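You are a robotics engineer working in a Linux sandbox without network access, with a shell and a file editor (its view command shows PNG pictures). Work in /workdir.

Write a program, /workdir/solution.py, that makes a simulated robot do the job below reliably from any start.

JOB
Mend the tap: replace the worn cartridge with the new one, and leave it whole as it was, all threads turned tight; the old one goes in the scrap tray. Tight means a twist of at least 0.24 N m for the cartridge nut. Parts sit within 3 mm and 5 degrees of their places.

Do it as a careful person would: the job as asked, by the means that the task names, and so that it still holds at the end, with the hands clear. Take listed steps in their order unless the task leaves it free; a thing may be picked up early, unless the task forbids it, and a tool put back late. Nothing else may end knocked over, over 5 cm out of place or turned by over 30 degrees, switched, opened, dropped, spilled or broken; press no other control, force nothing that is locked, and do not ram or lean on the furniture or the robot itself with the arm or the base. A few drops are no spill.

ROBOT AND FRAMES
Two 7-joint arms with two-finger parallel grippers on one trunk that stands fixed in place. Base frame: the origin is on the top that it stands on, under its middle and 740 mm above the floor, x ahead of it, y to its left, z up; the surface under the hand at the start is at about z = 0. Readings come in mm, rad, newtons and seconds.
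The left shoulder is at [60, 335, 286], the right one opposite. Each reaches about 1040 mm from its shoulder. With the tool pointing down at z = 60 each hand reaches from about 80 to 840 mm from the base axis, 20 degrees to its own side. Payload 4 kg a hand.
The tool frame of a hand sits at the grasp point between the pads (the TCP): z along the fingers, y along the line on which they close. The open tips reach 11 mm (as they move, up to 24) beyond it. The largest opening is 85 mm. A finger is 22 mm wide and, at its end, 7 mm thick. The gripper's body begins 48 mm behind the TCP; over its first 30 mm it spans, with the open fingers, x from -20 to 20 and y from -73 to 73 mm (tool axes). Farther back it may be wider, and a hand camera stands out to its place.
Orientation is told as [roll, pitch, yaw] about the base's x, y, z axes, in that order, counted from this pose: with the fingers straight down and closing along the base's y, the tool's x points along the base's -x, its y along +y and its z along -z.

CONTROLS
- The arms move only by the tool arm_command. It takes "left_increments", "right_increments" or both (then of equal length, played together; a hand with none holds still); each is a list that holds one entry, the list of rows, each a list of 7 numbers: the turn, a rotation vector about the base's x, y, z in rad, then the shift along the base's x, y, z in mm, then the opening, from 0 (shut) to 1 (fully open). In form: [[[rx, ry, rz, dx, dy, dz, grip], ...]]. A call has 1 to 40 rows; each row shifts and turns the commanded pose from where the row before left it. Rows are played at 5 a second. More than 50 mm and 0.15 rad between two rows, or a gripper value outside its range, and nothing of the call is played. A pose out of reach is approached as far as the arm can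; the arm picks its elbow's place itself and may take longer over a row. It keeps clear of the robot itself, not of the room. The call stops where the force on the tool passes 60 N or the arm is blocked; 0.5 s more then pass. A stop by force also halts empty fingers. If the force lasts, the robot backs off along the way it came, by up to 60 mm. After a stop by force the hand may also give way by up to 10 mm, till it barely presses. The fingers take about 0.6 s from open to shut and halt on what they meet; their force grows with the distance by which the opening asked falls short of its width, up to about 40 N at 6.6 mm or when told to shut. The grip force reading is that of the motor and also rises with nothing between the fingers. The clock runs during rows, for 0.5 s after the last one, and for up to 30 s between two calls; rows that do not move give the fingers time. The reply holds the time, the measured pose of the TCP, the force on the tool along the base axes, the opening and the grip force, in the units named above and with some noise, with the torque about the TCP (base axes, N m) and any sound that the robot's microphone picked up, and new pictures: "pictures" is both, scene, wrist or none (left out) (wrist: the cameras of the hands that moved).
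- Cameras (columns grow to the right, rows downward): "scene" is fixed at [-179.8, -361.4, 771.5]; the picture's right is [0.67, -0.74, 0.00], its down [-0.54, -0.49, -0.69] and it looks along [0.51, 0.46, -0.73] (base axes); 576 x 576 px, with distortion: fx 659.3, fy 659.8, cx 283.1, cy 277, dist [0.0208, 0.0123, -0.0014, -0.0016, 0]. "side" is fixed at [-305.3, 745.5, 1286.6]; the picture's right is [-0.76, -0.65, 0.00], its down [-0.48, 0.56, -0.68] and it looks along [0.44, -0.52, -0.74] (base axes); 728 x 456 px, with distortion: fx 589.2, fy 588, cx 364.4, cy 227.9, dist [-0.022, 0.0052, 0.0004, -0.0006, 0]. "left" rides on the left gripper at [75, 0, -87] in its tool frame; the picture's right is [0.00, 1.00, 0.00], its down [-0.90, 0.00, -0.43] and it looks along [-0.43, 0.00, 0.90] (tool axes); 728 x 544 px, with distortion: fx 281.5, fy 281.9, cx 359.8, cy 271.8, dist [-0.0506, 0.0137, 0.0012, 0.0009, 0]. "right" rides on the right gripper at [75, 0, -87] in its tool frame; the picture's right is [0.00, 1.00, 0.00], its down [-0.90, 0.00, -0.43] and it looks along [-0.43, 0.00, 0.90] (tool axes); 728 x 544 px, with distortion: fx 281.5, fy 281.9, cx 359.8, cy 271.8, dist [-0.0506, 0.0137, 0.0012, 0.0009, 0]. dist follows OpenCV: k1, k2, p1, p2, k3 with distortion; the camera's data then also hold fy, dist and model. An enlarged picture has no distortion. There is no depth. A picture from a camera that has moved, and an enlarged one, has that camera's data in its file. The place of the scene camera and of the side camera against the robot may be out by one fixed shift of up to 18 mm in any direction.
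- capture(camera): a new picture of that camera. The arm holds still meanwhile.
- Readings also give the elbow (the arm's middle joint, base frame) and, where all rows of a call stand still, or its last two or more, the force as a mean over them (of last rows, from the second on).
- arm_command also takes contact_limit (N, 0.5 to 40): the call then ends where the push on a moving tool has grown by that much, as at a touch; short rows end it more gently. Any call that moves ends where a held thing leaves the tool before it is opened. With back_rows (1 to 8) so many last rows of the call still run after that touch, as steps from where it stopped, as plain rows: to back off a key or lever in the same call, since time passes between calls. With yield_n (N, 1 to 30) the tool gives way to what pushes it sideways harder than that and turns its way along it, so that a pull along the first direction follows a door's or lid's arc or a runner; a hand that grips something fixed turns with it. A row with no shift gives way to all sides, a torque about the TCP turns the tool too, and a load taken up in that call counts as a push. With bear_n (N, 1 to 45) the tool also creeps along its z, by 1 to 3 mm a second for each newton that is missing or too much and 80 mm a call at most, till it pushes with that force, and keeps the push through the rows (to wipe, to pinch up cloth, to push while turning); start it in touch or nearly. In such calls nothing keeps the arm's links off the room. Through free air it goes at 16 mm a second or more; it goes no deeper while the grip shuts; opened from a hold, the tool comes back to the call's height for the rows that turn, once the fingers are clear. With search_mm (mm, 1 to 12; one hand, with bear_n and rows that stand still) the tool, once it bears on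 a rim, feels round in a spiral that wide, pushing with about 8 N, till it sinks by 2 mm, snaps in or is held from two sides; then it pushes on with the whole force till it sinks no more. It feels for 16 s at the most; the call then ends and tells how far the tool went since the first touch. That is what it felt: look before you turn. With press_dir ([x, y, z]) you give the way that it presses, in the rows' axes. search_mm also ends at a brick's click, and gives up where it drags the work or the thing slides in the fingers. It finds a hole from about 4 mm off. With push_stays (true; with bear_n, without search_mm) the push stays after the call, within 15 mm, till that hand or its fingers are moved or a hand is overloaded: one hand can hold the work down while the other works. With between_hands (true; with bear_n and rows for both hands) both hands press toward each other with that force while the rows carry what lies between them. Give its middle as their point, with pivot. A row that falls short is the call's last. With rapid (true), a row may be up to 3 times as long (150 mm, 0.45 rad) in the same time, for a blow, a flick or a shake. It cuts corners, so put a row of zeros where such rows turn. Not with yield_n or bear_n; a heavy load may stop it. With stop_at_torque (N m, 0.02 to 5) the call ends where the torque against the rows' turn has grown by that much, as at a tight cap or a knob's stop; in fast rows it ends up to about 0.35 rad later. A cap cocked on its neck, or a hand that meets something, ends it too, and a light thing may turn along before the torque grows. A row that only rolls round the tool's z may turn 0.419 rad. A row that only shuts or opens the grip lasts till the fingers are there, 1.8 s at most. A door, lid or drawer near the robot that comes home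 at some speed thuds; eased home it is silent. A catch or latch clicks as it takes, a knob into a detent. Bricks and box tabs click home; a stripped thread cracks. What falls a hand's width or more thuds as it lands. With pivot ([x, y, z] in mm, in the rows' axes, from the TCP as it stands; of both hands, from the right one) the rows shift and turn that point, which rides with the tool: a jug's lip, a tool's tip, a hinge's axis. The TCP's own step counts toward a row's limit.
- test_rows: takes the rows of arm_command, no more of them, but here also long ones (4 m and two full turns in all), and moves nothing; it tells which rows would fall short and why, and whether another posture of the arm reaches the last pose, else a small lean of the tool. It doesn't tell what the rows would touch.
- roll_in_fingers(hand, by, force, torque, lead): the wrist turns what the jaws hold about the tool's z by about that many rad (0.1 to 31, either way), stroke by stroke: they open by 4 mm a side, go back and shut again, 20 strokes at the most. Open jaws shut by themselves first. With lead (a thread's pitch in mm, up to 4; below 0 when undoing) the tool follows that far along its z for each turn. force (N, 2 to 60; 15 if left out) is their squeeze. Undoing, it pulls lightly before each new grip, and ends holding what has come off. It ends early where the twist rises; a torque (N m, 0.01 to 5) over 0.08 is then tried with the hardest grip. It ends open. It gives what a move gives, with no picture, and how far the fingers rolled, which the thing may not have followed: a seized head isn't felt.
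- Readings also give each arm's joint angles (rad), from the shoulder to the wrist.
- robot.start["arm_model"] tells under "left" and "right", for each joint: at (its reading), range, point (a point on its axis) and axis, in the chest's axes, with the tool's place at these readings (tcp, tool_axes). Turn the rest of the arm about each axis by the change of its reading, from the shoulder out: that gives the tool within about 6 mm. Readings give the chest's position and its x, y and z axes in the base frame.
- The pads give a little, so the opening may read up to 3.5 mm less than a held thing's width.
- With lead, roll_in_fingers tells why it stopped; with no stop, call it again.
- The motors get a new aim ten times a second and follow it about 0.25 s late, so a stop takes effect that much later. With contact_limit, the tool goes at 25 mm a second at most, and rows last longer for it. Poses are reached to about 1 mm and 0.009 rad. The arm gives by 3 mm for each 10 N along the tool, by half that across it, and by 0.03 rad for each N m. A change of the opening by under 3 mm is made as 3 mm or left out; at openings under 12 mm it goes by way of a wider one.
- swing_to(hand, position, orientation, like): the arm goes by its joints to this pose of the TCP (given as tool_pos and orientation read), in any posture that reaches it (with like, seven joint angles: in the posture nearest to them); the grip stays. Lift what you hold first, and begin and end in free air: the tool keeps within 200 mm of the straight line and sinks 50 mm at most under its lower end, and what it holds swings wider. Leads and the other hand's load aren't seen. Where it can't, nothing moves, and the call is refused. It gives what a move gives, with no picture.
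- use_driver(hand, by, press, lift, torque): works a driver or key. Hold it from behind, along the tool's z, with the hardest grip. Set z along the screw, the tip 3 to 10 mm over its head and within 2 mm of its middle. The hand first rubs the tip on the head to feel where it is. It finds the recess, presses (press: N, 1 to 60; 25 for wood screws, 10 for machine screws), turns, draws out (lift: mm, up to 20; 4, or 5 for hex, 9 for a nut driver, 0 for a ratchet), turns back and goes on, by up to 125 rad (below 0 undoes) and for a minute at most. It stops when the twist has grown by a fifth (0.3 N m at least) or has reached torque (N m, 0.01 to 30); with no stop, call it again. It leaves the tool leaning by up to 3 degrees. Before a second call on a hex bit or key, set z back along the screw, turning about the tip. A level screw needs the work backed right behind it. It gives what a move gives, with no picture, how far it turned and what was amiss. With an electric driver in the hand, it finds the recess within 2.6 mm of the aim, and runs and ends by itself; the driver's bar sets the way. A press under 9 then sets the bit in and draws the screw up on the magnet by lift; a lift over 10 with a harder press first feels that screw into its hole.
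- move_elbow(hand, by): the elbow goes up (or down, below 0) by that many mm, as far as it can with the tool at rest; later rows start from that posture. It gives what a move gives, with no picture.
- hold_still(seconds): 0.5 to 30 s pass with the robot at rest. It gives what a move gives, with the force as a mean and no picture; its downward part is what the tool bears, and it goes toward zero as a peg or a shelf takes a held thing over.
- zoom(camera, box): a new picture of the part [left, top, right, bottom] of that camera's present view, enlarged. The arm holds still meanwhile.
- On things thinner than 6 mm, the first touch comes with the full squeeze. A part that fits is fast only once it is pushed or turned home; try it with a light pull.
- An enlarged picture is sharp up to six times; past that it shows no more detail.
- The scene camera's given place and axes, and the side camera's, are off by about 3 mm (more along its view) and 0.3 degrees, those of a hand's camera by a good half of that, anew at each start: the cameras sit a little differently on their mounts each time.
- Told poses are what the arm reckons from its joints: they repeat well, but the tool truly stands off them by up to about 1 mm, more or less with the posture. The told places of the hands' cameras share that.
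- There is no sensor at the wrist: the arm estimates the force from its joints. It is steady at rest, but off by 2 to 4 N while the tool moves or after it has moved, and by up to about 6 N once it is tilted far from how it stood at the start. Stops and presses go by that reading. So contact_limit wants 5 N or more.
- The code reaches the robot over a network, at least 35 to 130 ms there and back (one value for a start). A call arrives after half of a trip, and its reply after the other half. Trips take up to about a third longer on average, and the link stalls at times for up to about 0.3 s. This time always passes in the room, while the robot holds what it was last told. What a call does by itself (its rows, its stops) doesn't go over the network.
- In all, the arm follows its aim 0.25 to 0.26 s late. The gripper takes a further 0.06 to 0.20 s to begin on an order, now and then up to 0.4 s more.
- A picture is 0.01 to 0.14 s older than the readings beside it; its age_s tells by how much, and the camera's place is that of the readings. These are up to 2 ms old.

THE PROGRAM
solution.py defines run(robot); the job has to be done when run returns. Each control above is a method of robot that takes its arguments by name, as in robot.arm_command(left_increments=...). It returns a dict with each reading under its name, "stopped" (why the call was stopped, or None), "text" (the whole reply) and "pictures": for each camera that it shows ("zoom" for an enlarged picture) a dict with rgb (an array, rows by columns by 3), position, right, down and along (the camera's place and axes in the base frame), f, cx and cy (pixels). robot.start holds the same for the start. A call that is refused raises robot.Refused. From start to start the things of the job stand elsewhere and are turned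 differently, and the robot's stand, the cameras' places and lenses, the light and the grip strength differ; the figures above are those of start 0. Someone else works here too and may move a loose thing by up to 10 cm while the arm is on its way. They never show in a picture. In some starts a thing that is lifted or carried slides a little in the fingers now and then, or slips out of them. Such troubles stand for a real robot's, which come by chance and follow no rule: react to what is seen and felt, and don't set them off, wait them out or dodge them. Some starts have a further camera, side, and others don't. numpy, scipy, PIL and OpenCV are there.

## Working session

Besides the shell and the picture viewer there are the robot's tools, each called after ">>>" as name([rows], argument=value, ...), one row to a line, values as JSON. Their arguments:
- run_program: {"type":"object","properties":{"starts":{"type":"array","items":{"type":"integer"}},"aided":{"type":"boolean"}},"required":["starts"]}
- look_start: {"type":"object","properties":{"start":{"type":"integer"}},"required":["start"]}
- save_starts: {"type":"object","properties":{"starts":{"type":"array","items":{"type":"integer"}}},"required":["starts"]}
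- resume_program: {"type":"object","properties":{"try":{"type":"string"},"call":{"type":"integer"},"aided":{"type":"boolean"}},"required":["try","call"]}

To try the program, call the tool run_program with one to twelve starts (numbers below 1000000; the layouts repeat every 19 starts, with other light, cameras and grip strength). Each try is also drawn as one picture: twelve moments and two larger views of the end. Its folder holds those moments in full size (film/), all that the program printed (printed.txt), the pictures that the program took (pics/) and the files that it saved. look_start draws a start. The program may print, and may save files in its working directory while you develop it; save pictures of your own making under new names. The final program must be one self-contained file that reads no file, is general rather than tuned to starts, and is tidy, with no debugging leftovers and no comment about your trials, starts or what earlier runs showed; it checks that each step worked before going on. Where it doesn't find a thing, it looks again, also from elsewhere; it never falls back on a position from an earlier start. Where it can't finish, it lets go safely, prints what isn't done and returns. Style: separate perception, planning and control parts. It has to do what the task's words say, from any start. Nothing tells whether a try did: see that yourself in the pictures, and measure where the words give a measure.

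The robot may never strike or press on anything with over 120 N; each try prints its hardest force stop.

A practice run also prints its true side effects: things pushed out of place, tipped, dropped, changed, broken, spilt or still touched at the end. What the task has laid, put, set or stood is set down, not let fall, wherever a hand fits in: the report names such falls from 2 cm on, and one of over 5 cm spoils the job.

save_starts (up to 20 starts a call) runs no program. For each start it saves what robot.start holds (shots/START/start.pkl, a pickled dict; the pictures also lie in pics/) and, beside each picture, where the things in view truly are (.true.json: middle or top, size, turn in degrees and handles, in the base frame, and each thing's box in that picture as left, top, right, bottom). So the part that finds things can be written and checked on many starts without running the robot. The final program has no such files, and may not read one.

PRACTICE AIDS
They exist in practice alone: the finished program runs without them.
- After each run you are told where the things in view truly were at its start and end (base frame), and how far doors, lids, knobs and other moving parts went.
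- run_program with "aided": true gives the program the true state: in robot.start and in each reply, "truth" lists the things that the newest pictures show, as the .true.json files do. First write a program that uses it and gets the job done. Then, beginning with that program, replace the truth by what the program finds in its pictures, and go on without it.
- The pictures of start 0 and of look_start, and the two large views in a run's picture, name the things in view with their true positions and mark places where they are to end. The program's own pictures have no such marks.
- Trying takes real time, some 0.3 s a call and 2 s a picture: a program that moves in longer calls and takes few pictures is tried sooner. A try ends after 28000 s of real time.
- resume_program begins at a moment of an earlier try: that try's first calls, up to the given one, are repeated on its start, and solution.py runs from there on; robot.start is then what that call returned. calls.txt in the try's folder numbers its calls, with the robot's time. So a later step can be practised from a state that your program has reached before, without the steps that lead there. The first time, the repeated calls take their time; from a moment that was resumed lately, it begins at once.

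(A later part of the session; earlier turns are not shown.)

```bash
cd /workdir && for s in 1 2 3 4; do echo "=== $s"; cat runs/018_start$s/log.txt | cut -c1-260 | head -70; done
```

```text
=== 1
  calibrate 9 [-0.47 -2.85  3.7 ] [-0.07  0.07  0.03] [319.97 120.09] 0.18
  #1 anyhow NEW (299.39 -89.48 -0.49|y17.7 t0.6) s=0.64  [1.0s]
  survey ('right', '(319.97 120.09 0.00|y-0.2 t0.0)', {'SPOUT': '(319.97 120.09 0.00|y-34.2 t0.0)', 'BLOCK': '(389.64 -109.59 0.00|y-0.1 t0.0)', 'TRAY': '(178.93 18.04 -0.00|y88.0 t0.0)', 'NEW': '(299.39 -89.48 0.00|y17.7 t0.0)'}) [131.2s]
  grasp ('LEVER', ('w45 p0 c0.0', '(319.97 120.09 170.79|y-172.7 t0.0)')) [0.1s]
  #2 standing LEVER (319.89 120.36 144.00|y0.6 t0.0) s=0.62  [0.4s]
    t69 arm_ {'contact_limit': 9} (320.00 120.34 170.97|y-172.0 t0.0) w61.1 F[-2.2 -0.6  0.9] M[ 0.17 -0.31  0.15]  
    t73 arm_ {} (319.50 119.64 230.97|y-172.0 t0.0) w44.5 F[-0.8 -1.4 -0.6] M[ 0.34  0.05 -0.05]  ['heard: pop']
  #3 held LEVER (319.05 119.35 202.97|y0.9 t0.3) s=0.64 moved [-0.72  0.03  1.37] [-0.01 -0.32 -0.24] [0.2s]
  #4 held LEVER (160.57 178.74 11.72|y30.2 t0.0) s=0.65 moved [ 0.13  0.03 -0.17] [ 0.01  0.24 -0.28] [0.3s]
    t82 arm_ {'contact_limit': 6} (159.88 180.12 26.59|y-143.1 t0.1) w44.5 F[-1.7 -1.   0.4] M[ 0.13 -0.15  0.02]  
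  lower_to -1.48 (159.45 179.62 -1.48|y29.9 t0.0) [4.7s]
  #5 standing LEVER (160.32 180.69 -0.00|y28.2 t0.0) s=0.67  [0.4s]
  grasp ('DOME', ('w48 p0 c0.0', '(319.97 120.09 150.56|y-112.7 t0.0)')) [0.9s]
  #6 standing DOME (320.03 120.37 125.20|y0.1 t0.0) s=0.61  [0.1s]
    t93 arm_ {'contact_limit': 9} (320.16 120.88 149.93|y-112.8 t0.0) w63.7 F[-1.  -2.5  1.2] M[0.42 0.02 0.02]  
    t98 arm_ {} (319.96 120.48 211.73|y-112.8 t0.2) w47.7 F[-1.4 -1.3 -0.9] M[ 0.17 -0.04 -0.06]  ['heard: pop']
  #7 held DOME (319.92 119.91 184.10|y-0.7 t0.4) s=0.78 moved [-0.82  0.05  1.55] [-0.01  0.46  0.5 ] [0.2s]
  #8 held DOME (520.67 -20.09 12.68|y29.0 t0.0) s=0.76 moved [ 0.13  0.01 -0.09] [-0.02  0.16  1.12] [0.2s]
    t107 arm_ {'contact_limit': 6} (519.41 -19.44 26.17|y-81.0 t0.5) w47.7 F[-2.7 -1.8  1.8] M[ 0.38 -0.32  0.11]  
  lower_to -1.12 (519.67 -20.29 -1.12|y29.9 t0.0) [4.8s]
  #9 standing DOME (519.80 -19.31 -0.00|y29.4 t0.0) s=0.69  [0.1s]
  grasp ('NUT', None) [0.1s]
  grasp ('NUT', None) [0.3s]
Could not unscrew the nut: there is no way to take hold of the cartridge nut.
Not done: unscrew the nut; put the worn cartridge in the scrap tray; put in the new cartridge; screw the nut tight; push on the dome cover; push on the lever.
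real 257s cpu 16s calls 46
=== 2
  calibrate 9 [ 0.44  0.54 -0.94] [0.06 0.15 0.03] [320.1  119.75] 0.14
  #1 anyhow NEW (555.77 -47.46 -1.05|y-162.4 t0.5) s=0.63  [1.0s]
  survey ('right', '(320.10 119.75 0.00|y0.1 t0.0)', {'SPOUT': '(320.10 119.75 0.00|y-33.9 t0.0)', 'BLOCK': '(391.07 -109.90 0.00|y-179.9 t0.0)', 'TRAY': '(188.43 -76.29 -0.00|y68.4 t0.0)', 'NEW': '(555.77 -47.46 0.00|y-162.4 t0.0)'}) [126.2s]
  grasp ('LEVER', ('w45 p0 c0.0', '(320.10 119.75 170.79|y-172.4 t0.0)')) [0.1s]
  #2 standing LEVER (319.87 119.86 144.00|y0.7 t0.0) s=0.69  [0.4s]
    t61 arm_ {'contact_limit': 9} (319.87 119.87 171.57|y-171.7 t0.2) w61.2 F[-0.4  0.5 -1.6] M[-0.09 -0.25 -0.02]  
    t66 arm_ {} (319.77 120.07 230.47|y-171.7 t0.1) w44.4 F[-0.9 -0.8 -2.7] M[-0.07  0.07 -0.28]  ['heard: pop']
  #3 held LEVER (318.77 120.17 203.51|y0.7 t0.6) s=0.56 moved [-0.7  -0.08  0.55] [-0.01 -0.24  0.09] [0.2s]
  #4 held LEVER (159.09 119.62 13.22|y58.7 t0.1) s=0.68 moved [ 0.54 -0.18 -0.62] [0.05 0.15 1.59] [0.2s]
    t76 arm_ {'contact_limit': 6} (160.37 119.52 26.13|y-110.7 t0.5) w44.4 F[ 0.6 -1.9  0. ] M[-0.05 -0.19 -0.03] stopped in row 8 (right hand): the force on the tool changed by as much as was asked; the commanded  
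  lower_to -0.08 (159.90 119.17 -0.08|y60.1 t0.0) [5.2s]
  #5 standing LEVER (160.23 119.36 -0.00|y60.6 t0.0) s=0.67  [0.4s]
  grasp ('DOME', ('w48 p0 c0.0', '(320.10 119.75 150.56|y-127.4 t0.0)')) [0.8s]
  #6 standing DOME (317.37 118.14 125.20|y0.1 t0.0) s=0.31  [0.1s]
Trying again: the dome cover is not where it was.
  #7 anyhow DOME (320.09 119.65 124.80|y90.0 t0.4) s=0.60  [0.7s]
  grasp ('DOME', ('w48 p0 c0.0', '(320.09 119.65 150.56|y-112.5 t0.0)')) [0.7s]
  #8 standing DOME (320.00 119.93 125.20|y90.3 t0.0) s=0.66  [0.1s]
    t110 arm_ {'contact_limit': 9} (320.55 120.13 150.28|y-112.5 t0.2) w64.4 F[ 0.6 -1.8 -0.3] M[0.14 0.09 0.12]  
    t116 arm_ {} (319.74 119.53 211.28|y-112.5 t0.4) w47.6 F[-0.5 -0.6 -2.6] M[-0.19 -0.04 -0.32]  ['heard: pop']
  #9 held DOME (319.75 119.51 184.99|y89.8 t0.0) s=0.77 moved [-0.14 -0.22  0.33] [0.   0.2  0.17] [0.2s]
  #10 held DOME (160.08 219.60 11.99|y88.0 t0.6) s=0.69 moved [ 0.12 -0.04 -0.02] [-0.01  0.61  1.82] [0.2s]
    t125 arm_ {'contact_limit': 6} (160.58 219.99 26.59|y-110.5 t0.8) w47.6 F[-0.2 -2.5  3.4] M[ 0.04 -0.11 -0.07]  
  lower_to 0.59 (160.49 220.08 0.59|y90.0 t0.0) [4.3s]
  #11 standing DOME (160.66 219.85 -0.00|y89.9 t0.0) s=0.70  [0.1s]
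  grasp ('NUT', None) [0.1s]
  grasp ('NUT', None) [0.3s]
Could not unscrew the nut: there is no way to take hold of the cartridge nut.
Not done: unscrew the nut; put the worn cartridge in the scrap tray; put in the new cartridge; screw the nut tight; push on the dome cover; push on the lever.
real 298s cpu 18s calls 57
=== 3
    t4 arm_ {} (539.62 -57.00 375.22|y-0.2 t0.2) w85.0 F[-0.3 -0.4  1.1] M[ 0.09 -0.03 -0.02]  ['left hand out of reach, approached as far as the arm can: row 3 (row 3: joint 6 at its end (1 is at the shoulder); short by 13.0 mm and 0.0 rad)']
Trying again: the hand ended 65 mm and 0.00 rad from its aim.
    t6 arm_ {} (539.61 -55.80 379.12|y-0.2 t0.5) w85.0 F[-0.4 -0.9  1.2] M[ 0.08  0.   -0.08]  ['left hand out of reach, approached as far as the arm can: row 1 (row 1: joint 6 at its end (1 is at the shoulder); short by 18.0 mm and 0.0 rad)']
Trying again: the hand ended 61 mm and 0.00 rad from its aim.
    t9 arm_ {} (538.01 -55.00 382.32|y-0.2 t0.6) w85.0 F[-0.8 -0.1 -0.1] M[-0.03 -0.06 -0.13]  ['left hand out of reach, approached as far as the arm can: row 1 (row 1: joint 6 at its end (1 is at the shoulder); short by 17.0 mm and 0.0 rad)']
Trying again: the hand ended 58 mm and 0.00 rad from its aim.
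    t11 arm_ {} (537.31 -54.19 385.92|y-0.2 t1.1) w85.0 F[-0.1 -0.5  0.5] M[ 0.07  0.01 -0.15]  ['left hand out of reach, approached as far as the arm can: row 1 (row 1: joint 6 at its end (1 is at the shoulder); short by 25.0 mm and 0.0 rad)']
Trying again: the hand ended 54 mm and 0.01 rad from its aim.
    t14 arm_ {} (535.91 -53.59 390.02|y-0.2 t1.3) w85.0 F[-1.4 -0.6  1.3] M[ 0.08 -0.19 -0.06]  ['left hand out of reach, approached as far as the arm can: row 1 (row 1: joint 6 at its end (1 is at the shoulder); short by 23.0 mm and 0.0 rad)']
Trying again: the hand ended 50 mm and 0.01 rad from its aim.
    t16 arm_ {} (535.41 -52.69 392.81|y-0.2 t1.7) w85.0 F[-0.2 -0.6  0.2] M[ 0.15 -0.02 -0.11]  ['left hand out of reach, approached as far as the arm can: row 1 (row 1: joint 6 at its end (1 is at the shoulder); short by 21.0 mm and 0.0 rad)']
Trying again: the hand ended 47 mm and 0.01 rad from its aim.
    t18 arm_ {} (534.91 -51.39 397.31|y-0.2 t1.7) w85.0 F[-0.7  0.1  1.8] M[-0.03  0.   -0.02]  ['left hand out of reach, approached as far as the arm can: row 1 (row 1: joint 6 at its end (1 is at the shoulder); short by 20.0 mm and 0.0 rad)']
Trying again: the hand ended 43 mm and 0.00 rad from its aim.
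Could not find the tap, the tray and the new cartridge: it did not work in 7 tries.
Not done: find the tap, the tray and the new cartridge; take off the lever; take off the dome cover; unscrew the nut; put the worn cartridge in the scrap tray; put in the new cartridge; screw the nut tight; push on the dome cover; push on the lever.
real 36s cpu 3s calls 22
=== 4
    t25 arm_ {} (269.49 -36.78 226.27|y103.3 t0.6) w85.0 F[ 0.3 -0.5 -0.5] M[ 0.08 -0.06  0.23]  ['right hand out of reach, approached as far as the arm can: row 1 (row 1: joint 1, 7 at its end (1 is at the shoulder); short by 3.0 mm and 0.14 rad)']
Trying again: the hand ended 2 mm and 1.50 rad from its aim.
    t42 arm_ {} (270.43 -35.57 237.97|y7.3 t0.2) w85.0 F[-0.6 -1.3 -2.2] M[ 0.11 -0.3   0.13]  ['right hand out of reach, approached as far as the arm can: row 3 (row 3: joint 1 at its end (1 is at the shoulder); short by 13.0 mm and 0.017 rad)']
Trying again: the hand ended 13 mm and 0.01 rad from its aim.
    t61 arm_ {} (269.48 -37.57 226.01|y103.2 t0.3) w85.0 F[-1.4 -3.1 -2. ] M[ 0.52 -0.34  0.25]  ['right hand out of reach, approached as far as the arm can: row 1 (row 1: joint 1, 7 at its end (1 is at the shoulder); short by 3.0 mm and 0.14 rad)']
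Trying again: the hand ended 3 mm and 1.50 rad from its aim.
    t78 arm_ {} (271.15 -35.29 237.79|y7.0 t0.4) w85.0 F[ 0.8  0.6 -1.5] M[ 0.16 -0.05  0.19]  ['right hand out of reach, approached as far as the arm can: row 3 (row 3: joint 1 at its end (1 is at the shoulder); short by 13.0 mm and 0.017 rad)']
Trying again: the hand ended 13 mm and 0.01 rad from its aim.
    t95 arm_ {} (269.33 -36.32 234.54|y103.1 t0.5) w85.0 F[ 0.3 -0.9  1.1] M[ 0.31 -0.14  0.21]  ['right hand out of reach, approached as far as the arm can: row 3 (row 3: joint 1, 7 at its end (1 is at the shoulder); short by 9.0 mm and 0.017 rad)']
Trying again: the hand ended 10 mm and 0.01 rad from its aim.
    t112 arm_ {} (271.07 -34.56 239.76|y7.1 t0.2) w85.0 F[-1.2 -3.   0.4] M[ 0.39 -0.14  0.21]  ['right hand out of reach, approached as far as the arm can: row 3 (row 3: joint 1 at its end (1 is at the shoulder); short by 15.0 mm and 0.017 rad)']
Trying again: the hand ended 15 mm and 0.01 rad from its aim.
    t130 arm_ {} (270.49 -37.38 225.57|y103.3 t0.4) w85.0 F[-0.9 -3.   0.5] M[ 0.35 -0.17  0.12]  ['right hand out of reach, approached as far as the arm can: row 1 (row 1: joint 1, 7 at its end (1 is at the shoulder); short by 2.0 mm and 0.14 rad)']
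Trying again: the hand ended 3 mm and 1.50 rad from its aim.
Could not find the tap, the tray and the new cartridge: it did not work in 7 tries.
Not done: find the tap, the tray and the new cartridge; take off the lever; take off the dome cover; unscrew the nut; put the worn cartridge in the scrap tray; put in the new cartridge; screw the nut tight; push on the dome cover; push on the lever.
real 346s cpu 9s calls 77
```

```bash
cd /workdir && wc -l src/* dev/tail.py && cat src/00_head.py src/10_geometry.py src/15_things.py
```

```text
   15 src/00_head.py
  281 src/10_geometry.py
   85 src/15_things.py
  158 src/20_view.py
  199 src/25_fit.py
  193 src/30_find.py
  307 src/40_plan.py
  116 src/50_control.py
  476 src/60_task.py
   73 dev/tail.py
 1903 total
"""Mend a mixer tap: swap its worn cartridge for the new one.

The lever, the dome cover and the cartridge nut come off and are stood on the table, the
worn cartridge goes to the scrap tray, and the tap is built up again round the new one.
"""
import functools
import itertools
import re
from collections import namedtuple

import cv2
import numpy as np
from scipy.optimize import least_squares
from scipy.spatial.transform import Rotation

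# ======================================================================================
# Geometry: poses are 4 x 4 matrices in mm; solids know their distance field and edges
# ======================================================================================

EX, EY, EZ = np.eye(3)
DOWN = np.diag([-1.0, 1.0, -1.0])


def pose(at=(0, 0, 0), axes=None):
    T = np.eye(4)
    T[:3, 3] = at
    if axes is not None:
        T[:3, :3] = axes
    return T


def turn(axis, angle):
    return Rotation.from_rotvec(np.asarray(axis, float) * angle).as_matrix()


def upright(at, yaw=0.0):
    return pose(at, turn(EZ, yaw))


def hand_down(at, yaw=0.0):
    return pose(at, turn(EZ, yaw) @ DOWN)


def inverse(T):
    return pose(-T[:3, :3].T @ T[:3, 3], T[:3, :3].T)


def carry(T, points):
    return np.asarray(points, float) @ T[:3, :3].T + T[:3, 3]


def shifted(T, by):
    return pose(T[:3, 3] + by, T[:3, :3])


def raised(T, by):
    return shifted(T, by * EZ)


def rotation_between(A, B):
    """The rotation vector, in base axes, that takes pose A's axes to pose B's."""
    return Rotation.from_matrix(B[:3, :3] @ A[:3, :3].T).as_rotvec()


def yaw_of(T):
    """The heading of a part or a hand, read from its y axis."""
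    return np.arctan2(-T[0, 1], T[1, 1])


def tilt_of(T):
    return np.arccos(np.clip(T[2, 2], -1, 1))


def apart(A, B):
    """The distance and the angle between two poses."""
    return norm(B[:3, 3] - A[:3, 3]), norm(rotation_between(A, B))


def nudged(T, pivot, shift, rotation):
    """The pose turned by a rotation vector about a point, and shifted."""
    R = turn(rotation, 1)
    return pose(pivot + shift + R @ (T[:3, 3] - pivot), R @ T[:3, :3])


def wrap(angle, period=2 * np.pi):
    return (angle + period / 2) % period - period / 2


def norm(v):
    return np.sqrt(np.square(v).sum(-1))


def unit(v):
    return v / np.maximum(norm(v), 1e-9)[..., None]


def lattice(*ticks):
    return np.stack(np.meshgrid(*ticks, indexing="ij"), -1).reshape(-1, len(ticks))


def ticks_within(reach, step):
    return np.arange(-int(reach / step), int(reach / step) + 1) * float(step)


def spaced(a, b, step):
    """Points between a and b, at the middles of equal pieces."""
    a, b = np.asarray(a, float), np.asarray(b, float)
    n = max(2, int(norm(b - a) / step))
    return a + (b - a) * ((np.arange(n) + 0.5) / n)[:, None]


@functools.lru_cache(maxsize=4096)
def segment_edge(a, b, step):
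    points = spaced(a, b, step)
    return np.hstack([points, np.tile(unit(np.subtract(b, a, dtype=float)), (len(points), 1))])


@functools.lru_cache(maxsize=4096)
def circle_edge(radius, z, step):
    a = np.linspace(0, 2 * np.pi, max(8, int(2 * np.pi * radius / step)), endpoint=False)
    c, s = np.cos(a), np.sin(a)
    return np.stack([radius * c, radius * s, z + 0 * a, -s, c, 0 * a], 1)


def outside(gaps):
    """The distance to a solid that is the overlap of mutually square slabs."""
    return norm(np.maximum(gaps, 0)) + np.minimum(gaps.max(-1), 0)


def stretch_within(normals, offsets, starts, ways):
    """From where to where, between 0 and 1, the lines start + t * way run inside all planes."""
    closing = ways @ normals.T + 1e-9
    t = (offsets - 0.2 - starts @ normals.T) / closing
    return np.maximum(np.where(closing < 0, t, 0).max(1), 0), np.minimum(np.where(closing > 0, t, 1).min(1), 1)


class Solid:
    """A piece of a shape, placed by `frame` in its owner."""

    def __init__(self, frame=None):
        self.frame = pose() if frame is None else frame
        self.to_own = inverse(self.frame)

    def distance(self, points):
        return self.own_distance(carry(self.to_own, points))

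    def blocks(self, starts, ends):
        """Which of the lines from start to end pass through the solid."""
        return self.own_blocks(carry(self.to_own, starts), (ends - starts) @ self.frame[:3, :3])

    def edges(self, eye, step):
        """Rows of point and direction on the creases, and on the outline seen from eye."""
        rows = np.vstack(self.own_edges(carry(self.to_own, eye), step))
        return np.hstack([carry(self.frame, rows[:, :3]), rows[:, 3:] @ self.frame[:3, :3].T])

    def skin(self, step):
        return carry(self.frame, self.own_skin(step))


class Box(Solid):
    NORMALS = np.vstack([np.eye(3), -np.eye(3)])

    def __init__(self, low, high, frame=None):
        super().__init__(frame)
        self.low, self.high = np.minimum(low, high) * 1.0, np.maximum(low, high) * 1.0
        corners = list(itertools.product(*zip(self.low, self.high)))
        self.creases = [(a, b) for a, b in itertools.combinations(corners, 2)
                        if np.count_nonzero(np.subtract(a, b)) == 1]

    def own_distance(self, p):
        return outside(np.maximum(self.low - p, p - self.high))

    def own_blocks(self, starts, ways):
        enter, leave = stretch_within(self.NORMALS, np.r_[self.high, -self.low], starts, ways)
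        return enter < leave

    def own_edges(self, eye, step):
        return [segment_edge(a, b, step) for a, b in self.creases]

    def own_skin(self, step):
        grid = lattice(*(np.linspace(a, b, int(np.ceil((b - a) / step)) + 1)
                         for a, b in zip(self.low, self.high)))
        return grid[self.own_distance(grid) > -1e-6]


class Lathe(Solid):
    """A solid of revolution about z; `profile` lists (radius, z) anticlockwise round its section."""

    def __init__(self, profile, frame=None):
        super().__init__(frame)
        a = np.array(profile, float)
        b = np.roll(a, -1, 0)
        sharp = np.sum(unit(b - a) * unit(a - np.roll(a, 1, 0)), 1) < 0.93
        self.rims = a[sharp & (a[:, 0] > 0)]
        faces = (a[:, 0] > 0) | (b[:, 0] > 0)
        self.feet, self.runs = a[faces], (b - a)[faces] + (0, 1e-4)

    def own_distance(self, p):
        r = np.hypot(p[..., 0], p[..., 1])[..., None] - self.feet[:, 0]
        z = p[..., 2:] - self.feet[:, 1]
        dr, dz = self.runs.T
        share = np.clip((r * dr + z * dz) / (dr * dr + dz * dz), 0, 1)
        crossings = np.sum((z / dz >= 0) & (z / dz < 1) & (r < z / dz * dr), -1)
        return np.hypot(r - share * dr, z - share * dz).min(-1) * (1 - 2 * (crossings % 2))

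    def own_blocks(self, starts, ways):
        dr, dz = self.runs.T
        share, climb = (starts[:, 2:] - self.feet[:, 1]) / dz, ways[:, 2:] / dz
        radius, growth = self.feet[:, 0] + share * dr, climb * dr
        p, w = starts[:, :2], ways[:, :2]
        a = np.sum(w * w, 1)[:, None] - growth ** 2 + 1e-9
        b = np.sum(p * w, 1)[:, None] - radius * growth
        square = b * b - a * (np.sum(p * p, 1)[:, None] - radius ** 2)
        t = (-b + np.array([1, -1])[:, None, None] * np.sqrt(np.abs(square))) / a
        on_face = (square > 0) & (np.abs(share + t * climb - 0.5) <= 0.5)
        return np.any(on_face & (t > 1.2 / norm(ways)[:, None]) & (t < 1), (0, 2))

    def own_edges(self, eye, step):
        rows = [circle_edge(r, z, step) for r, z in self.rims]
        reach, bearing = np.hypot(eye[0], eye[1]), np.arctan2(eye[1], eye[0])
        for (r, z), (dr, dz) in zip(self.feet, self.runs):
            cosine = (r + (eye[2] - z) * dr / dz) / (reach + 1e-9)
            if dz > 4 and abs(cosine) < 0.7:
                for a in bearing + np.arccos(cosine) * np.array([-1, 1]):
                    way = np.array([np.cos(a), np.sin(a)])
                    rows.append(segment_edge((*(r * way), z), (*((r + dr) * way), z + dz), step))
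        return rows

    def own_skin(self, step):
        rims = [foot + run * share for foot, run in zip(self.feet, self.runs)
                for share in np.linspace(0, 1, int(norm(run) / step) + 1, endpoint=False)]
        return np.vstack([circle_edge(r, z, step)[:, :3] for r, z in rims if r > 0])


class Hexagon(Solid):
    """A bored hexagonal prism along z with two of its flats square to y."""

    def __init__(self, across, z0, z1, bore):
        super().__init__()
        self.z0, self.z1, self.bore = z0, z1, bore
        a = np.arange(7) * np.pi / 3
        self.corners = np.stack([np.cos(a), np.sin(a)], 1) * across / np.sqrt(3)
        self.normals = np.vstack([np.stack([-np.sin(a[:6]), np.cos(a[:6]), np.zeros(6)], 1), EZ, -EZ])
        self.offsets = np.r_[[across / 2] * 6, z1, -z0]

    def own_distance(self, p):
        gaps = p @ self.normals.T - self.offsets
        d = outside(np.stack([gaps[..., :6].max(-1), gaps[..., 6:].max(-1)], -1))
        return np.maximum(d, self.bore - norm(p[..., :2]))

    def own_blocks(self, starts, ways):
        enter, leave = stretch_within(self.normals, self.offsets, starts, ways)
        widest = np.maximum(*(norm((starts + t[:, None] * ways)[:, :2]) for t in (enter, leave)))
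        return (enter < leave) & (widest > self.bore + 0.2)

    def own_edges(self, eye, step):
        rows = [circle_edge(self.bore, self.z1, step)]
        for a, b in zip(self.corners, self.corners[1:]):
            rows += [segment_edge((*a, z), (*b, z), step) for z in (self.z0, self.z1)]
            rows.append(segment_edge((*a, self.z0), (*a, self.z1), step))
        return rows

    def own_skin(self, step):
        corners = [(*c, z) for c in self.corners[:6] for z in (self.z0, self.z1)]
        return np.vstack([corners, np.vstack(self.own_edges(None, step))[:, :3]])


def rod(a, b, radius):
    along, length = unit(np.subtract(b, a, dtype=float)), norm(np.subtract(b, a))
    across = unit(np.cross(along, EZ if abs(along[2]) < 0.9 else EX))
    frame = pose(a, np.stack([across, np.cross(along, across), along], 1))
    return Lathe([(0, 0), (radius, 0), (radius, length), (0, length)], frame)


class Shape:
    """A union of solids. `marks` are painted circles, as (centre, radius), square to z."""

    def __init__(self, solids, marks=()):
        self.solids, self.marks = solids, marks
        self.skin = np.vstack([s.skin(7.0) for s in solids])
        low, high = self.skin.min(0), self.skin.max(0)
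        self.middle, self.size = (low + high) / 2, high - low
        self.radius = norm(self.skin - self.middle).max()
        self.pivot = self.middle[2] * EZ

    def distance(self, points):
        return np.min([s.distance(points) for s in self.solids], 0)

    def blocks(self, starts, ends):
        return np.any([s.blocks(starts, ends) for s in self.solids], 0)

    def edges(self, eye, step):
        marks = [circle_edge(radius, 0, step) + np.r_[centre, 0, 0, 0] for centre, radius in self.marks]
        return np.vstack([s.edges(eye, step) for s in self.solids] + marks)


# ======================================================================================
# The things of the job. The tap's frame lies on the table under its axis; the lever
# points along -x and the red dots lie toward +y. A seated part has the same axes.
# ======================================================================================

# A way to hold a part: the pads' middle lies `height` up its axis, the fingertips reach
# `bite` beyond that, and the jaws close across `width` at one of the `spins`.
Grip = namedtuple("Grip", "height bite width spins cost")
FACETS = np.radians(np.arange(7.5, 360, 15))


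class Part(Shape):
    """A loose part. `seat` is the height of its foot in the tap, `period` the turn after
    which its outline repeats, and `dots` the (height, radius) of its red and blue dot."""

    def __init__(self, name, solids, seat, grips, period, dots=None):
        self.dots = None if dots is None else np.array([(0, 8, dots[0]), (0, -8, dots[0])])
        super().__init__(solids, [] if dots is None else [(centre, dots[1]) for centre in self.dots])
        self.name, self.seat, self.grips, self.period = name, seat, grips, period


def cartridge(name):
    solids = [Lathe([(0, 4), (17.5, 4), (17.5, 34.7), (16.5, 35.7), (12, 35.7), (12, 51.4), (11.1, 52.3), (0, 52.3)]),
              Box((-4.5, -4.5, 52.3), (4.5, 4.5, 68.3))]
    grips = [Grip(61, 6.5, 9, np.arange(4) * np.pi / 2, 0.1), Grip(46, 5, 24, FACETS, 0.0),
             Grip(22, 8, 35, FACETS, 0.1)]
    part = Part(name, solids, 87, grips, np.pi / 2, (52.4, 2.6))
    part.skin = np.vstack([part.skin, circle_edge(14, 0, 7)[:, :3]])  # the pegs under its base
    return part


LEVER = Part("lever", [Lathe([(0, 0), (22.5, 0), (22.5, 20.9), (19.4, 24), (0, 24)]),
                       Box((-68.2, -9, -7), (0, 9, 0), pose((-16.1, 0, 23.9), turn(EY, np.radians(6))))],
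             144, [Grip(12, 7, 45, FACETS[[0, 11, 12, 23]], 0), Grip(12, 7, 45, FACETS, 0.3)], 2 * np.pi, (24.5, 3))
DOME = Part("dome cover",
            [Lathe([(21.5, 0), (24, 0), (23.9, 12.1), (22.55, 16.85), (9.45, 18.55), (9.45, 15.55), (20.5, 14)])],
            125.2, [Grip(9, 5, 47.7, FACETS, 0)], 0)
NUT = Part("cartridge nut", [Hexagon(34.1, 5.6, 16.3, 12.45), Lathe([(12.45, 0), (17.4, 0), (17.4, 6.5), (12.45, 6.5)])],
           122, [Grip(11, 5.5, 34.1, np.arange(6) * np.pi / 3, 0)], np.pi / 3)
NEW = cartridge("new cartridge")
WORN = cartridge("worn cartridge")

SLAB = Shape([Box((-70, -110, 18), (90, 110, 38))])
BODY = Shape([Lathe([(0, 38), (24, 38), (24, 124.2), (23.2, 125), (19.5, 125), (18, 123.5), (18, 87), (0, 87)])])
SPOUT = Shape([rod((20, 0, 67), (160, 0, 128.5), 8.5), rod((163, 0, 136), (170, 0, 96), 11)])
BLOCK = Shape([Box((-30, -75, 0), (30, 75, 20))])
TRAY_FLOOR = 4
TRAY = Shape([Box((-65, -50, 0), (65, 50, TRAY_FLOOR))]
             + [Box((-65, s * 47, 0), (65, s * 50, 30)) for s in (-1, 1)]
             + [Box((s * 62, -50, 0), (s * 65, 50, 30)) for s in (-1, 1)])
THREAD_PITCH = 1.0
WIDEST = 85


def tip_reach(opening):
    """How far the fingertips reach beyond the TCP: they swing on links as the jaws move."""
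    return np.sqrt(57.5 ** 2 - (opening / 2 - 5.7) ** 2) - 33.2


@functools.lru_cache(maxsize=None)
def gripper(opening):
    """The hand's shape in the tool frame, in two pieces: the fingertips and the rest."""
    tip, half = tip_reach(opening), opening / 2
    crank = 0.8 * (1 - opening / WIDEST) - 0.13
    knuckle = np.array([30.6 + 31.8 * np.cos(crank), -83.5 + 31.8 * np.sin(crank)])
    inner, outer = np.array([half + 7.5, tip - 44.5]), np.array([half + 25.5, tip - 51])

    def link(a, b, width, side):
        angle = np.arctan2(-side * (b[0] - a[0]), b[1] - a[1])
        frame = pose((0, side * a[0], a[1]), turn(EX, angle))
        return Box((-width, -6, -5), (width, 6, norm(b - a) + 5), frame)

    tips, rest = [], [Box((-20, -40, -80), (20, 40, -48)), rod((0, 0, -135), (0, 0, -76), 42),
                      rod((0, 0, -350), (0, 0, -135), 48),
                      Box((55, -16, -135), (105, 16, -75)), Box((40, -46, -190), (85, 46, -140)),
                      Box((-75, -25, -150), (-35, 25, -95))]
    for side in (-1, 1):
        tips += [Box((-11, side * half, tip - 37.5), (11, side * (half + 7), tip)),
                 Box((-11, side * (half + 7), tip - 40), (11, side * (half + 15), tip - 6))]
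        rest += [link(inner, outer, 14, side), link(outer, knuckle, 14, side),
                 link(np.array([13.2, -77.5]), inner, 19.5, side),
                 link(np.array([30.6, -83.5]), knuckle, 14, side)]
    return Shape(tips), Shape(rest)
```

```bash
cd /workdir && cat src/40_plan.py src/50_control.py
```

```text
# ======================================================================================
# Planning: what the arm reaches, what is in the way, and how to take hold of a part
# ======================================================================================

STAND_OFF = 60
JAW_GAP = 16

# A grasp is the hand's pose in the part's frame, with the mm that the fingertips keep in
# reserve; a load is a part with its pose in the hand.
Grasp = namedtuple("Grasp", "pose width reserve pitch cost", defaults=(0, 0))
Load = namedtuple("Load", "part pose")


def line(a, b, step=15.0):
    """Poses on the straight way from a to b, without a."""
    distance, angle = apart(a, b)
    count = max(1, int(np.ceil(max(distance / step, angle / 0.12))))
    shift, rotation = b[:3, 3] - a[:3, 3], rotation_between(a, b)
    return [nudged(a, a[:3, 3], shift * k / count, rotation * k / count) for k in range(1, count + 1)]


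def backed(T, by):
    return T @ pose((0, 0, -by))


def lean_of(T):
    """The rotation vector that tips a hand from straight down to how it stands."""
    axis = np.cross(-EZ, T[:3, 2])
    return unit(axis) * np.arctan2(norm(axis), -T[2, 2])


class Reach:
    """A rough model of one arm, with its elbow up."""

    def __init__(self, start, side):
        model = start["arm_model"][side]
        joints = np.array(model["point"])
        self.shoulder = joints[1] + start["chest position"]
        self.upper, self.fore, self.hand = norm(np.diff([*joints[1::2], model["tcp"]], axis=0))

    def posture(self, T):
        """The arm's stretch, the azimuth of its plane, and the wrist's bend and roll."""
        span = T[:3, 3] - self.hand * T[:3, 2] - self.shoulder
        stretch, azimuth = norm(span), np.arctan2(span[1], span[0])
        cosine = (self.fore ** 2 + stretch ** 2 - self.upper ** 2) / (2 * self.fore * stretch)
        rise = np.arcsin(span[2] / stretch) - np.arccos(np.clip(cosine, -1, 1))
        forearm = np.array([np.cos(rise) * np.cos(azimuth), np.cos(rise) * np.sin(azimuth), np.sin(rise)])
        hinge = np.cross(forearm, T[:3, 2])
        bend = np.arctan2(norm(hinge), forearm @ T[:3, 2])
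        if hinge[1] * np.cos(azimuth) < hinge[0] * np.sin(azimuth):
            bend = -bend
        return stretch, azimuth, bend, np.arctan2(hinge @ T[:3, 0], -hinge @ T[:3, 1])

    def strain(self, T):
        """How awkward the pose is for the arm; endless where it is out of reach."""
        stretch, _, bend, roll = self.posture(T)
        if not (268 < stretch < self.upper + self.fore - 15 and 0.25 < bend < 1.98 and abs(roll) < 2.65):
            return np.inf
        return 0.3 * (roll / 2.65) ** 4 + (max(0, 330 - stretch, stretch - 640) / 100) ** 2

    def polar(self, T):
        """The pose as radius, azimuth and height about the shoulder, unwrapped yaw and lean."""
        x, y = T[:2, 3] - self.shoulder[:2]
        lean = lean_of(T)
        yaw = yaw_of(pose(axes=turn(-lean, 1) @ T[:3, :3]))
        _, azimuth, _, roll = self.posture(T)
        about = azimuth + np.pi + roll
        return np.r_[np.hypot(x, y), np.arctan2(y, x), T[2, 3], about + wrap(yaw - about), lean]

    def from_polar(self, c):
        at = np.r_[self.shoulder[:2] + c[0] * np.array([np.cos(c[1]), np.sin(c[1])]), c[2]]
        return pose(at, turn(c[4:], 1) @ turn(EZ, c[3]) @ DOWN)

    def over(self, at, roll):
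        """The hand pointing down at a place, with the wrist at that roll."""
        x, y = at[:2] - self.shoulder[:2]
        return hand_down(at, np.arctan2(y, x) + np.pi + roll)

    def arc(self, a, b):
        """Poses from a to b round the shoulder, turning the way that the wrist can."""
        ca, cb = self.polar(a), self.polar(b)
        gaps = np.abs(cb - ca)
        length = norm(gaps[:3] * (1, max(ca[0], cb[0]), 1))
        count = max(1, int(np.ceil(max(length / 38, (gaps[3] + norm(gaps[4:])) / 0.138))))
        return [self.from_polar(c) for c in np.linspace(ca, cb, count + 1)[1:]]


class World:
    """Where the things are believed to be."""

    def __init__(self):
        self.places = {}
        self.table = TableMap()

    def others(self, *but):
        return [(shape, T) for shape, T in self.places.items() if shape not in but]

    def distance(self, points, but=(), cap=40.0):
        """How far each point is from the nearest thing, up to cap."""
        gaps = np.full(len(points), cap)
        for shape, T in self.others(*but):
            near = np.flatnonzero(norm(points - carry(T, shape.middle)) < shape.radius + cap)
            gaps[near] = np.minimum(gaps[near], shape.distance(carry(inverse(T), points[near])))
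        return gaps

    def clearance(self, shape, T, but=()):
        points = carry(T, shape.skin)
        return min(self.distance(points, but).min(), (points[:, 2] - self.table.height(points)).min())

    def overlaps(self, part, T):
        points = carry(T, part.skin)
        return min(self.distance(points, [part]).min(), points[:, 2].min()) < -3.5

    def levels_near(self, spot):
        """The heights on which a part near the spot could have come to rest."""
        levels = {0.0}
        for shape, top in ((SLAB, 38.0), (BLOCK, 20.0), (TRAY, TRAY_FLOOR)):
            if shape in self.places:
                if shape.distance(carry(inverse(self.places[shape]), np.r_[spot[:2], top])) < 25:
                    levels.add(top)
        return sorted(levels)


@functools.lru_cache(maxsize=None)
def grasps_of(part):
    grasps = []
    for grip in part.grips:
        for spin, pitch in itertools.product(grip.spins, np.radians(np.arange(-165, 181, 15))):
            axes = turn(EZ, spin) @ turn(EY, pitch) @ DOWN
            at = grip.height * EZ - axes[:, 2] * (tip_reach(grip.width) - grip.bite)
            grasps.append(Grasp(pose(at, axes), grip.width, 2.5, abs(pitch), grip.cost))
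    return grasps


class Planner:
    def __init__(self, world, reach):
        self.world, self.reach = world, reach

    def room(self, T, opening, load=None, but=()):
        """The least gap between the hand, with its load, and the things round it."""
        shapes = [(shape, T) for shape in gripper(round(opening))]
        if load:
            shapes.append((load.part, T @ load.pose))
        return min(self.world.clearance(shape, S, but) for shape, S in shapes)

    def route(self, start, goal, opening, load=None):
        """The lowest free way up, over and down from start to goal, or None."""
        margins = [min(15, self.room(T, opening, load) - 2) for T in (start, goal)]
        for z in np.arange(max(start[2, 3], goal[2, 3]), 480, 20):
            a, b = (raised(T, z - T[2, 3]) for T in (start, goal))
            legs = line(start, a, 30), line(b, goal, 30), self.reach.arc(a, b)
            if all(self.room(T, opening, load) >= margin
                   for leg, margin in zip(legs, [*margins, min(margins)]) for T in leg):
                return legs[0] + legs[2] + legs[1]
        return None

    def way_out(self, hand, opening, load):
        """The hand's pose once it has drawn its load clear: straight up or else back along the tool."""
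        lifted = [raised(hand, STAND_OFF), backed(hand, 1.5 * STAND_OFF)]
        near = self.world.clearance(load.part, hand @ load.pose, [load.part])
        for out in lifted:
            if np.isfinite(self.reach.strain(out)) and all(
                    self.room(T, opening, None, [load.part]) > 2
                    and self.world.clearance(load.part, T @ load.pose, [load.part]) > min(near, 0) - 4
                    for T in line(hand, out, 20)):
                return out
        return None

    def tightness(self, part, T, grasp):
        """How cramped it is to take or leave the part at pose T; endless where it can't be done."""
        hand, wide = T @ grasp.pose, grasp.width + JAW_GAP
        least = np.inf
        for opening in (wide, grasp.width):
            tips, rest = (self.world.clearance(shape, hand, [part]) for shape in gripper(round(opening)))
            if tips < grasp.reserve or rest < grasp.reserve + 2:
                return np.inf
            least = min(least, rest, 2 * self.world.clearance(gripper(round(opening))[0], raised(hand, 6), [part]))
        hover = backed(hand, STAND_OFF)
        least = min(least, *(self.room(S, wide, None, [part]) + 2 for S in line(hand, hover, 20)))
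        if (least < grasp.reserve + 3 or np.isinf(self.reach.strain(hover))
                or self.way_out(hand, grasp.width, Load(part, inverse(grasp.pose))) is None):
            return np.inf
        return 2 * max(0, 1 - least / 16) ** 2

    def awkwardness(self, hand):
        lean = np.arccos(np.clip(-hand[2, 2], -1, 1))
        return np.inf if lean > 1.0 else 1.5 * lean + self.reach.strain(hand)

    def placings(self, part, grasp, targets):
        """The (cost, target) pairs that the arm reaches with this grasp, the cheapest first."""
        costs = ((cost + self.awkwardness(T @ grasp.pose), T) for T, cost in targets)
        return sorted((c for c in costs if np.isfinite(c[0])), key=lambda c: c[0])

    def placing(self, part, grasp, targets, bound=np.inf):
        """The best (cost, target) for a part in this grasp, or None if none beats the bound."""
        best = None
        for cost, T in self.placings(part, grasp, targets)[:25]:
            if cost >= bound:
                break
            cost += self.tightness(part, T, grasp)
            if cost < bound:
                best, bound = (cost, T), cost
        return best

    def grasp(self, part, targets, pitch=np.pi):
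        """The best grasp of the part where it is that also takes it to one of the targets."""
        T = self.world.places[part]
        ranked = [(g.cost + self.awkwardness(T @ g.pose), g) for g in grasps_of(part) if g.pitch <= pitch]
        best, bound = None, np.inf
        for cost, grasp in sorted(ranked, key=lambda r: r[0]):
            if cost >= bound - 0.05:
                break
            options = self.placings(part, grasp, targets)
            if not options or cost + options[0][0] >= bound - 0.05 or not fits_the_jaws(part, grasp):
                continue
            cost += self.tightness(part, T, grasp)
            placing = cost < bound and self.placing(part, grasp, targets, bound - cost)
            if placing:
                best, bound = grasp, cost + placing[0]
        return best

    def parking(self, part, tap):
        """(pose, cost) of the part standing on roomy spots of the table near the tap."""
        spots = tap[:3, 3] + lattice(ticks_within(400, 20), ticks_within(400, 20), [0])
        room = np.minimum(self.world.table.free_radius(spots), self.world.distance(spots + 19 * EZ, [part], 120.0))
        radius = norm(spots[:, :2] - self.reach.shoulder[:2])
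        costs = (norm(spots - tap[:3, 3]) / 300 + 3 * np.maximum(1 - room / 100, 0) ** 2
                 + np.maximum(0, np.maximum(340 - radius, radius - 580)) / 80)
        chosen = []
        for i in np.argsort(costs):
            if len(chosen) < 6 and room[i] > 45 and all(norm(spots[i] - spots[k]) > 50 for k in chosen):
                chosen.append(i)
        targets = [(upright(spots[i], yaw), costs[i]) for i in chosen for yaw in np.arange(12) * np.pi / 6]
        rooms = [self.world.clearance(part, raised(T, 18), [part]) for T, _ in targets]
        return [(T, cost) for (T, cost), gap in zip(targets, rooms) if gap > 17 and self.roomy(part, T)]

    def roomy(self, part, T):
        points = carry(T, part.skin)
        return self.world.table.free_radius(points).min() > 20 and self.world.distance(points, [part]).min() > 25

    def scrapping(self):
        """(pose, cost) of the worn cartridge standing in the tray."""
        tray = self.world.places[TRAY]
        return [(tray @ upright((x, y, TRAY_FLOOR), yaw), np.hypot(x, y) / 60)
                for x in (0, -28, 28) for y in (0, -14, 14) for yaw in np.arange(8) * np.pi / 4]

    def viewpoints(self, point, height, count):
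        """Free hand poses from which the camera sees the point from different sides."""
        options = []
        for roll in np.arange(-2.4, 2.5, 0.4):
            spots = (point + (dx, dy, height + dz) for dz in (0, 50, 110)
                     for dx, dy in ((0, 0), (60, 0), (-60, 0), (0, 60), (0, -60), (110, 0), (-110, 0)))
            for T in (self.reach.over(at, roll) for at in spots):
                eye = carry(T, MOUNT[:3, 3])
                ahead = carry(inverse(T), point)
                if (ahead[0] > -0.3 * ahead[2] and np.isfinite(self.reach.strain(T)) and self.room(T, WIDEST) > 20
                        and not screened(point[None], eye, [(s, S) for s, S in self.world.others()
                                                            if s in (SPOUT, BODY, SLAB)]).any()):
                    options.append((T, unit(eye - point)))
                    break
        chosen = options[len(options) // 2:][:1]
        while 0 < len(chosen) < min(count, len(options)):
            chosen.append(max(options, key=lambda o: min(norm(o[1] - c[1]) for c in chosen)))
        return sorted((T for T, _ in chosen), key=lambda T: self.reach.posture(T)[3])

    def lookout(self, visited):
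        """A free pose high over the table, as far as can be from the visited ones."""
        poses = [self.reach.from_polar([radius, azimuth, 380, azimuth + np.pi + roll, 0, 0, 0])
                 for radius in (300, 420, 540) for azimuth in np.arange(-1.8, 1.9, 0.3) for roll in (-2, 0, 2)]
        poses.sort(key=lambda T: -min(norm(carry(T, (-60, 0, 0)) - carry(S, (-60, 0, 0))) for S in visited))
        return next((T for T in poses if self.room(T, WIDEST) > 20), None)

    def resting(self, start, busy):
        """Where an idle hand, drawn in at start, swings to be out of the way of the busy points."""
        radius, azimuth, z, yaw = self.reach.polar(start)[:4]

        def distance(T):
            arm = spaced(self.reach.shoulder, T[:3, 3], 40)
            return min(norm(arm[:, None, :2] - busy[:, :2]).min(1)[-3:].min(), 400)

        best = start
        for way in (1, -1):
            for swing in way * np.arange(0.15, 2.0, 0.15):
                T = self.reach.from_polar([radius, azimuth + swing, z, yaw + swing, 0, 0, 0])
                if abs(azimuth + swing) > 2 or self.room(T, WIDEST) < 30:
                    break
                if distance(T) > distance(best) + 5:
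                    best = T
        return best


def fits_the_jaws(part, grasp):
    """Whether the pads are all of the hand that touches the part."""
    points = carry(inverse(grasp.pose), part.skin)
    tips, rest = gripper(round(grasp.width + 4))
    return tips.distance(points).min() > 0.8 and rest.distance(points).min() > 3


def choose_side(start, places):
    """The arm for which the places lie best."""
    def worst(side):
        radii = [norm(p[:2] - Reach(start, side).shoulder[:2]) for p in places]
        return max(max(0.6 * (320 - r), r - 580) for r in radii)

    return min(("right", "left"), key=worst)


# ======================================================================================
# Control: one arm with its hand and its camera
# ======================================================================================

class Mishap(Exception):
    """A step went wrong in a way that a new try may mend."""


class Stuck(Exception):
    """The job can't go on."""


class Arm:
    def __init__(self, robot, side):
        self.robot, self.side = robot, side
        self.reading = robot.start
        self.reach = Reach(robot.start, side)
        self.grip = 1.0
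        self.load = None
        self.snapped = False
        picture = robot.start["pictures"][side]
        self.slant, self.balance = pose(), white_balance(picture)
        self.lens = Camera(picture, self.slant)
        self.bias = pose()
        self.first_view = self.view(picture)

    def read(self, name):
        return np.asarray(self.reading[f"{self.side}_{name}"], float)

    @property
    def opening(self):
        return float(np.clip(self.read("gripper_width"), 0, WIDEST))

    @property
    def told(self):
        return pose(self.read("tool_pos"), Rotation.from_euler("xyz", self.read("orientation")).as_matrix() @ DOWN)

    @property
    def pose(self):
        """The tool's pose, in the same reckoning as the camera's latest picture."""
        return self.told @ self.bias

    def view(self, picture):
        view = View(picture, self.slant, self.balance, self.opening)
        self.bias = inverse(self.told) @ view.hand
        return view

    def look(self):
        return self.view(self.robot.capture(camera=self.side)["pictures"][self.side])

    def look_at(self, point, radius):
        self.lens.place(self.pose @ MOUNT @ self.slant)
        reply = self.robot.zoom(camera=self.side, box=self.lens.box_round(point, radius))
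        return self.view(reply["pictures"]["zoom"])

    def call(self, control, **arguments):
        """Runs a control and gives the reason why it stopped, if it did."""
        try:
            self.reading = getattr(self.robot, control)(**arguments)
        except self.robot.Refused as refusal:
            raise Mishap(f"{control} was refused: {refusal}") from refusal
        for sound in re.findall(r"\b(snap|pop)\b", self.reading["text"]):
            self.snapped = sound == "snap"
        return self.reading["stopped"]

    def play(self, steps, **options):
        """Plays rows of turn and shift with the present grip."""
        rows = [[*map(float, step), self.grip] for step in steps]
        for first in range(0, len(rows), 40):
            stop = self.call("arm_command", **{f"{self.side}_increments": [rows[first:first + 40]]}, **options)
            if self.load and self.opening < 4:
                raise Mishap(f"the {self.load.part.name} has slipped out of the fingers")
            if stop:
                return stop
        return None

    def feel(self, path, **options):
        """Follows the poses, and tells whether something stopped the hand on the way."""
        poses = [self.pose, *path]
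        return self.play([np.r_[rotation_between(a, b), b[:3, 3] - a[:3, 3]] for a, b in zip(poses, poses[1:])],
                         **options)

    def follow(self, path, **options):
        stop = self.feel(path, **options)
        distance, angle = apart(self.pose, path[-1])
        if stop or distance > 6 or angle > 0.06:
            raise Mishap(stop or f"the hand ended {distance:.0f} mm and {angle:.2f} rad from its aim")

    def go(self, goal, step=20.0, **options):
        self.follow(line(self.pose, goal, step), **options)

    def settle(self, goal):
        """Takes up what is left between the hand and a goal close by."""
        for _ in range(2):
            distance, angle = apart(self.pose, goal)
            if distance > 0.35 or angle > 0.007:
                self.go(goal, 4)

    def jaws(self, opening):
        self.grip = float(np.clip(opening / WIDEST, 0, 1))
        self.play([np.zeros(6)])

    def let_go(self, opening):
        self.load = None
        self.jaws(opening)

    def press(self, force):
        """Pushes straight down with that force."""
        self.play([np.zeros(6)] * 8, bear_n=force, press_dir=[0, 0, -1])

    def screw(self, turns, **options):
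        """Rolls what the jaws hold along a right-hand thread; gives the reason why it stopped."""
        return self.call("roll_in_fingers", hand=self.side, by=2 * np.pi * turns, force=30,
                         lead=float(np.sign(turns)) * THREAD_PITCH, **options) or ""
```

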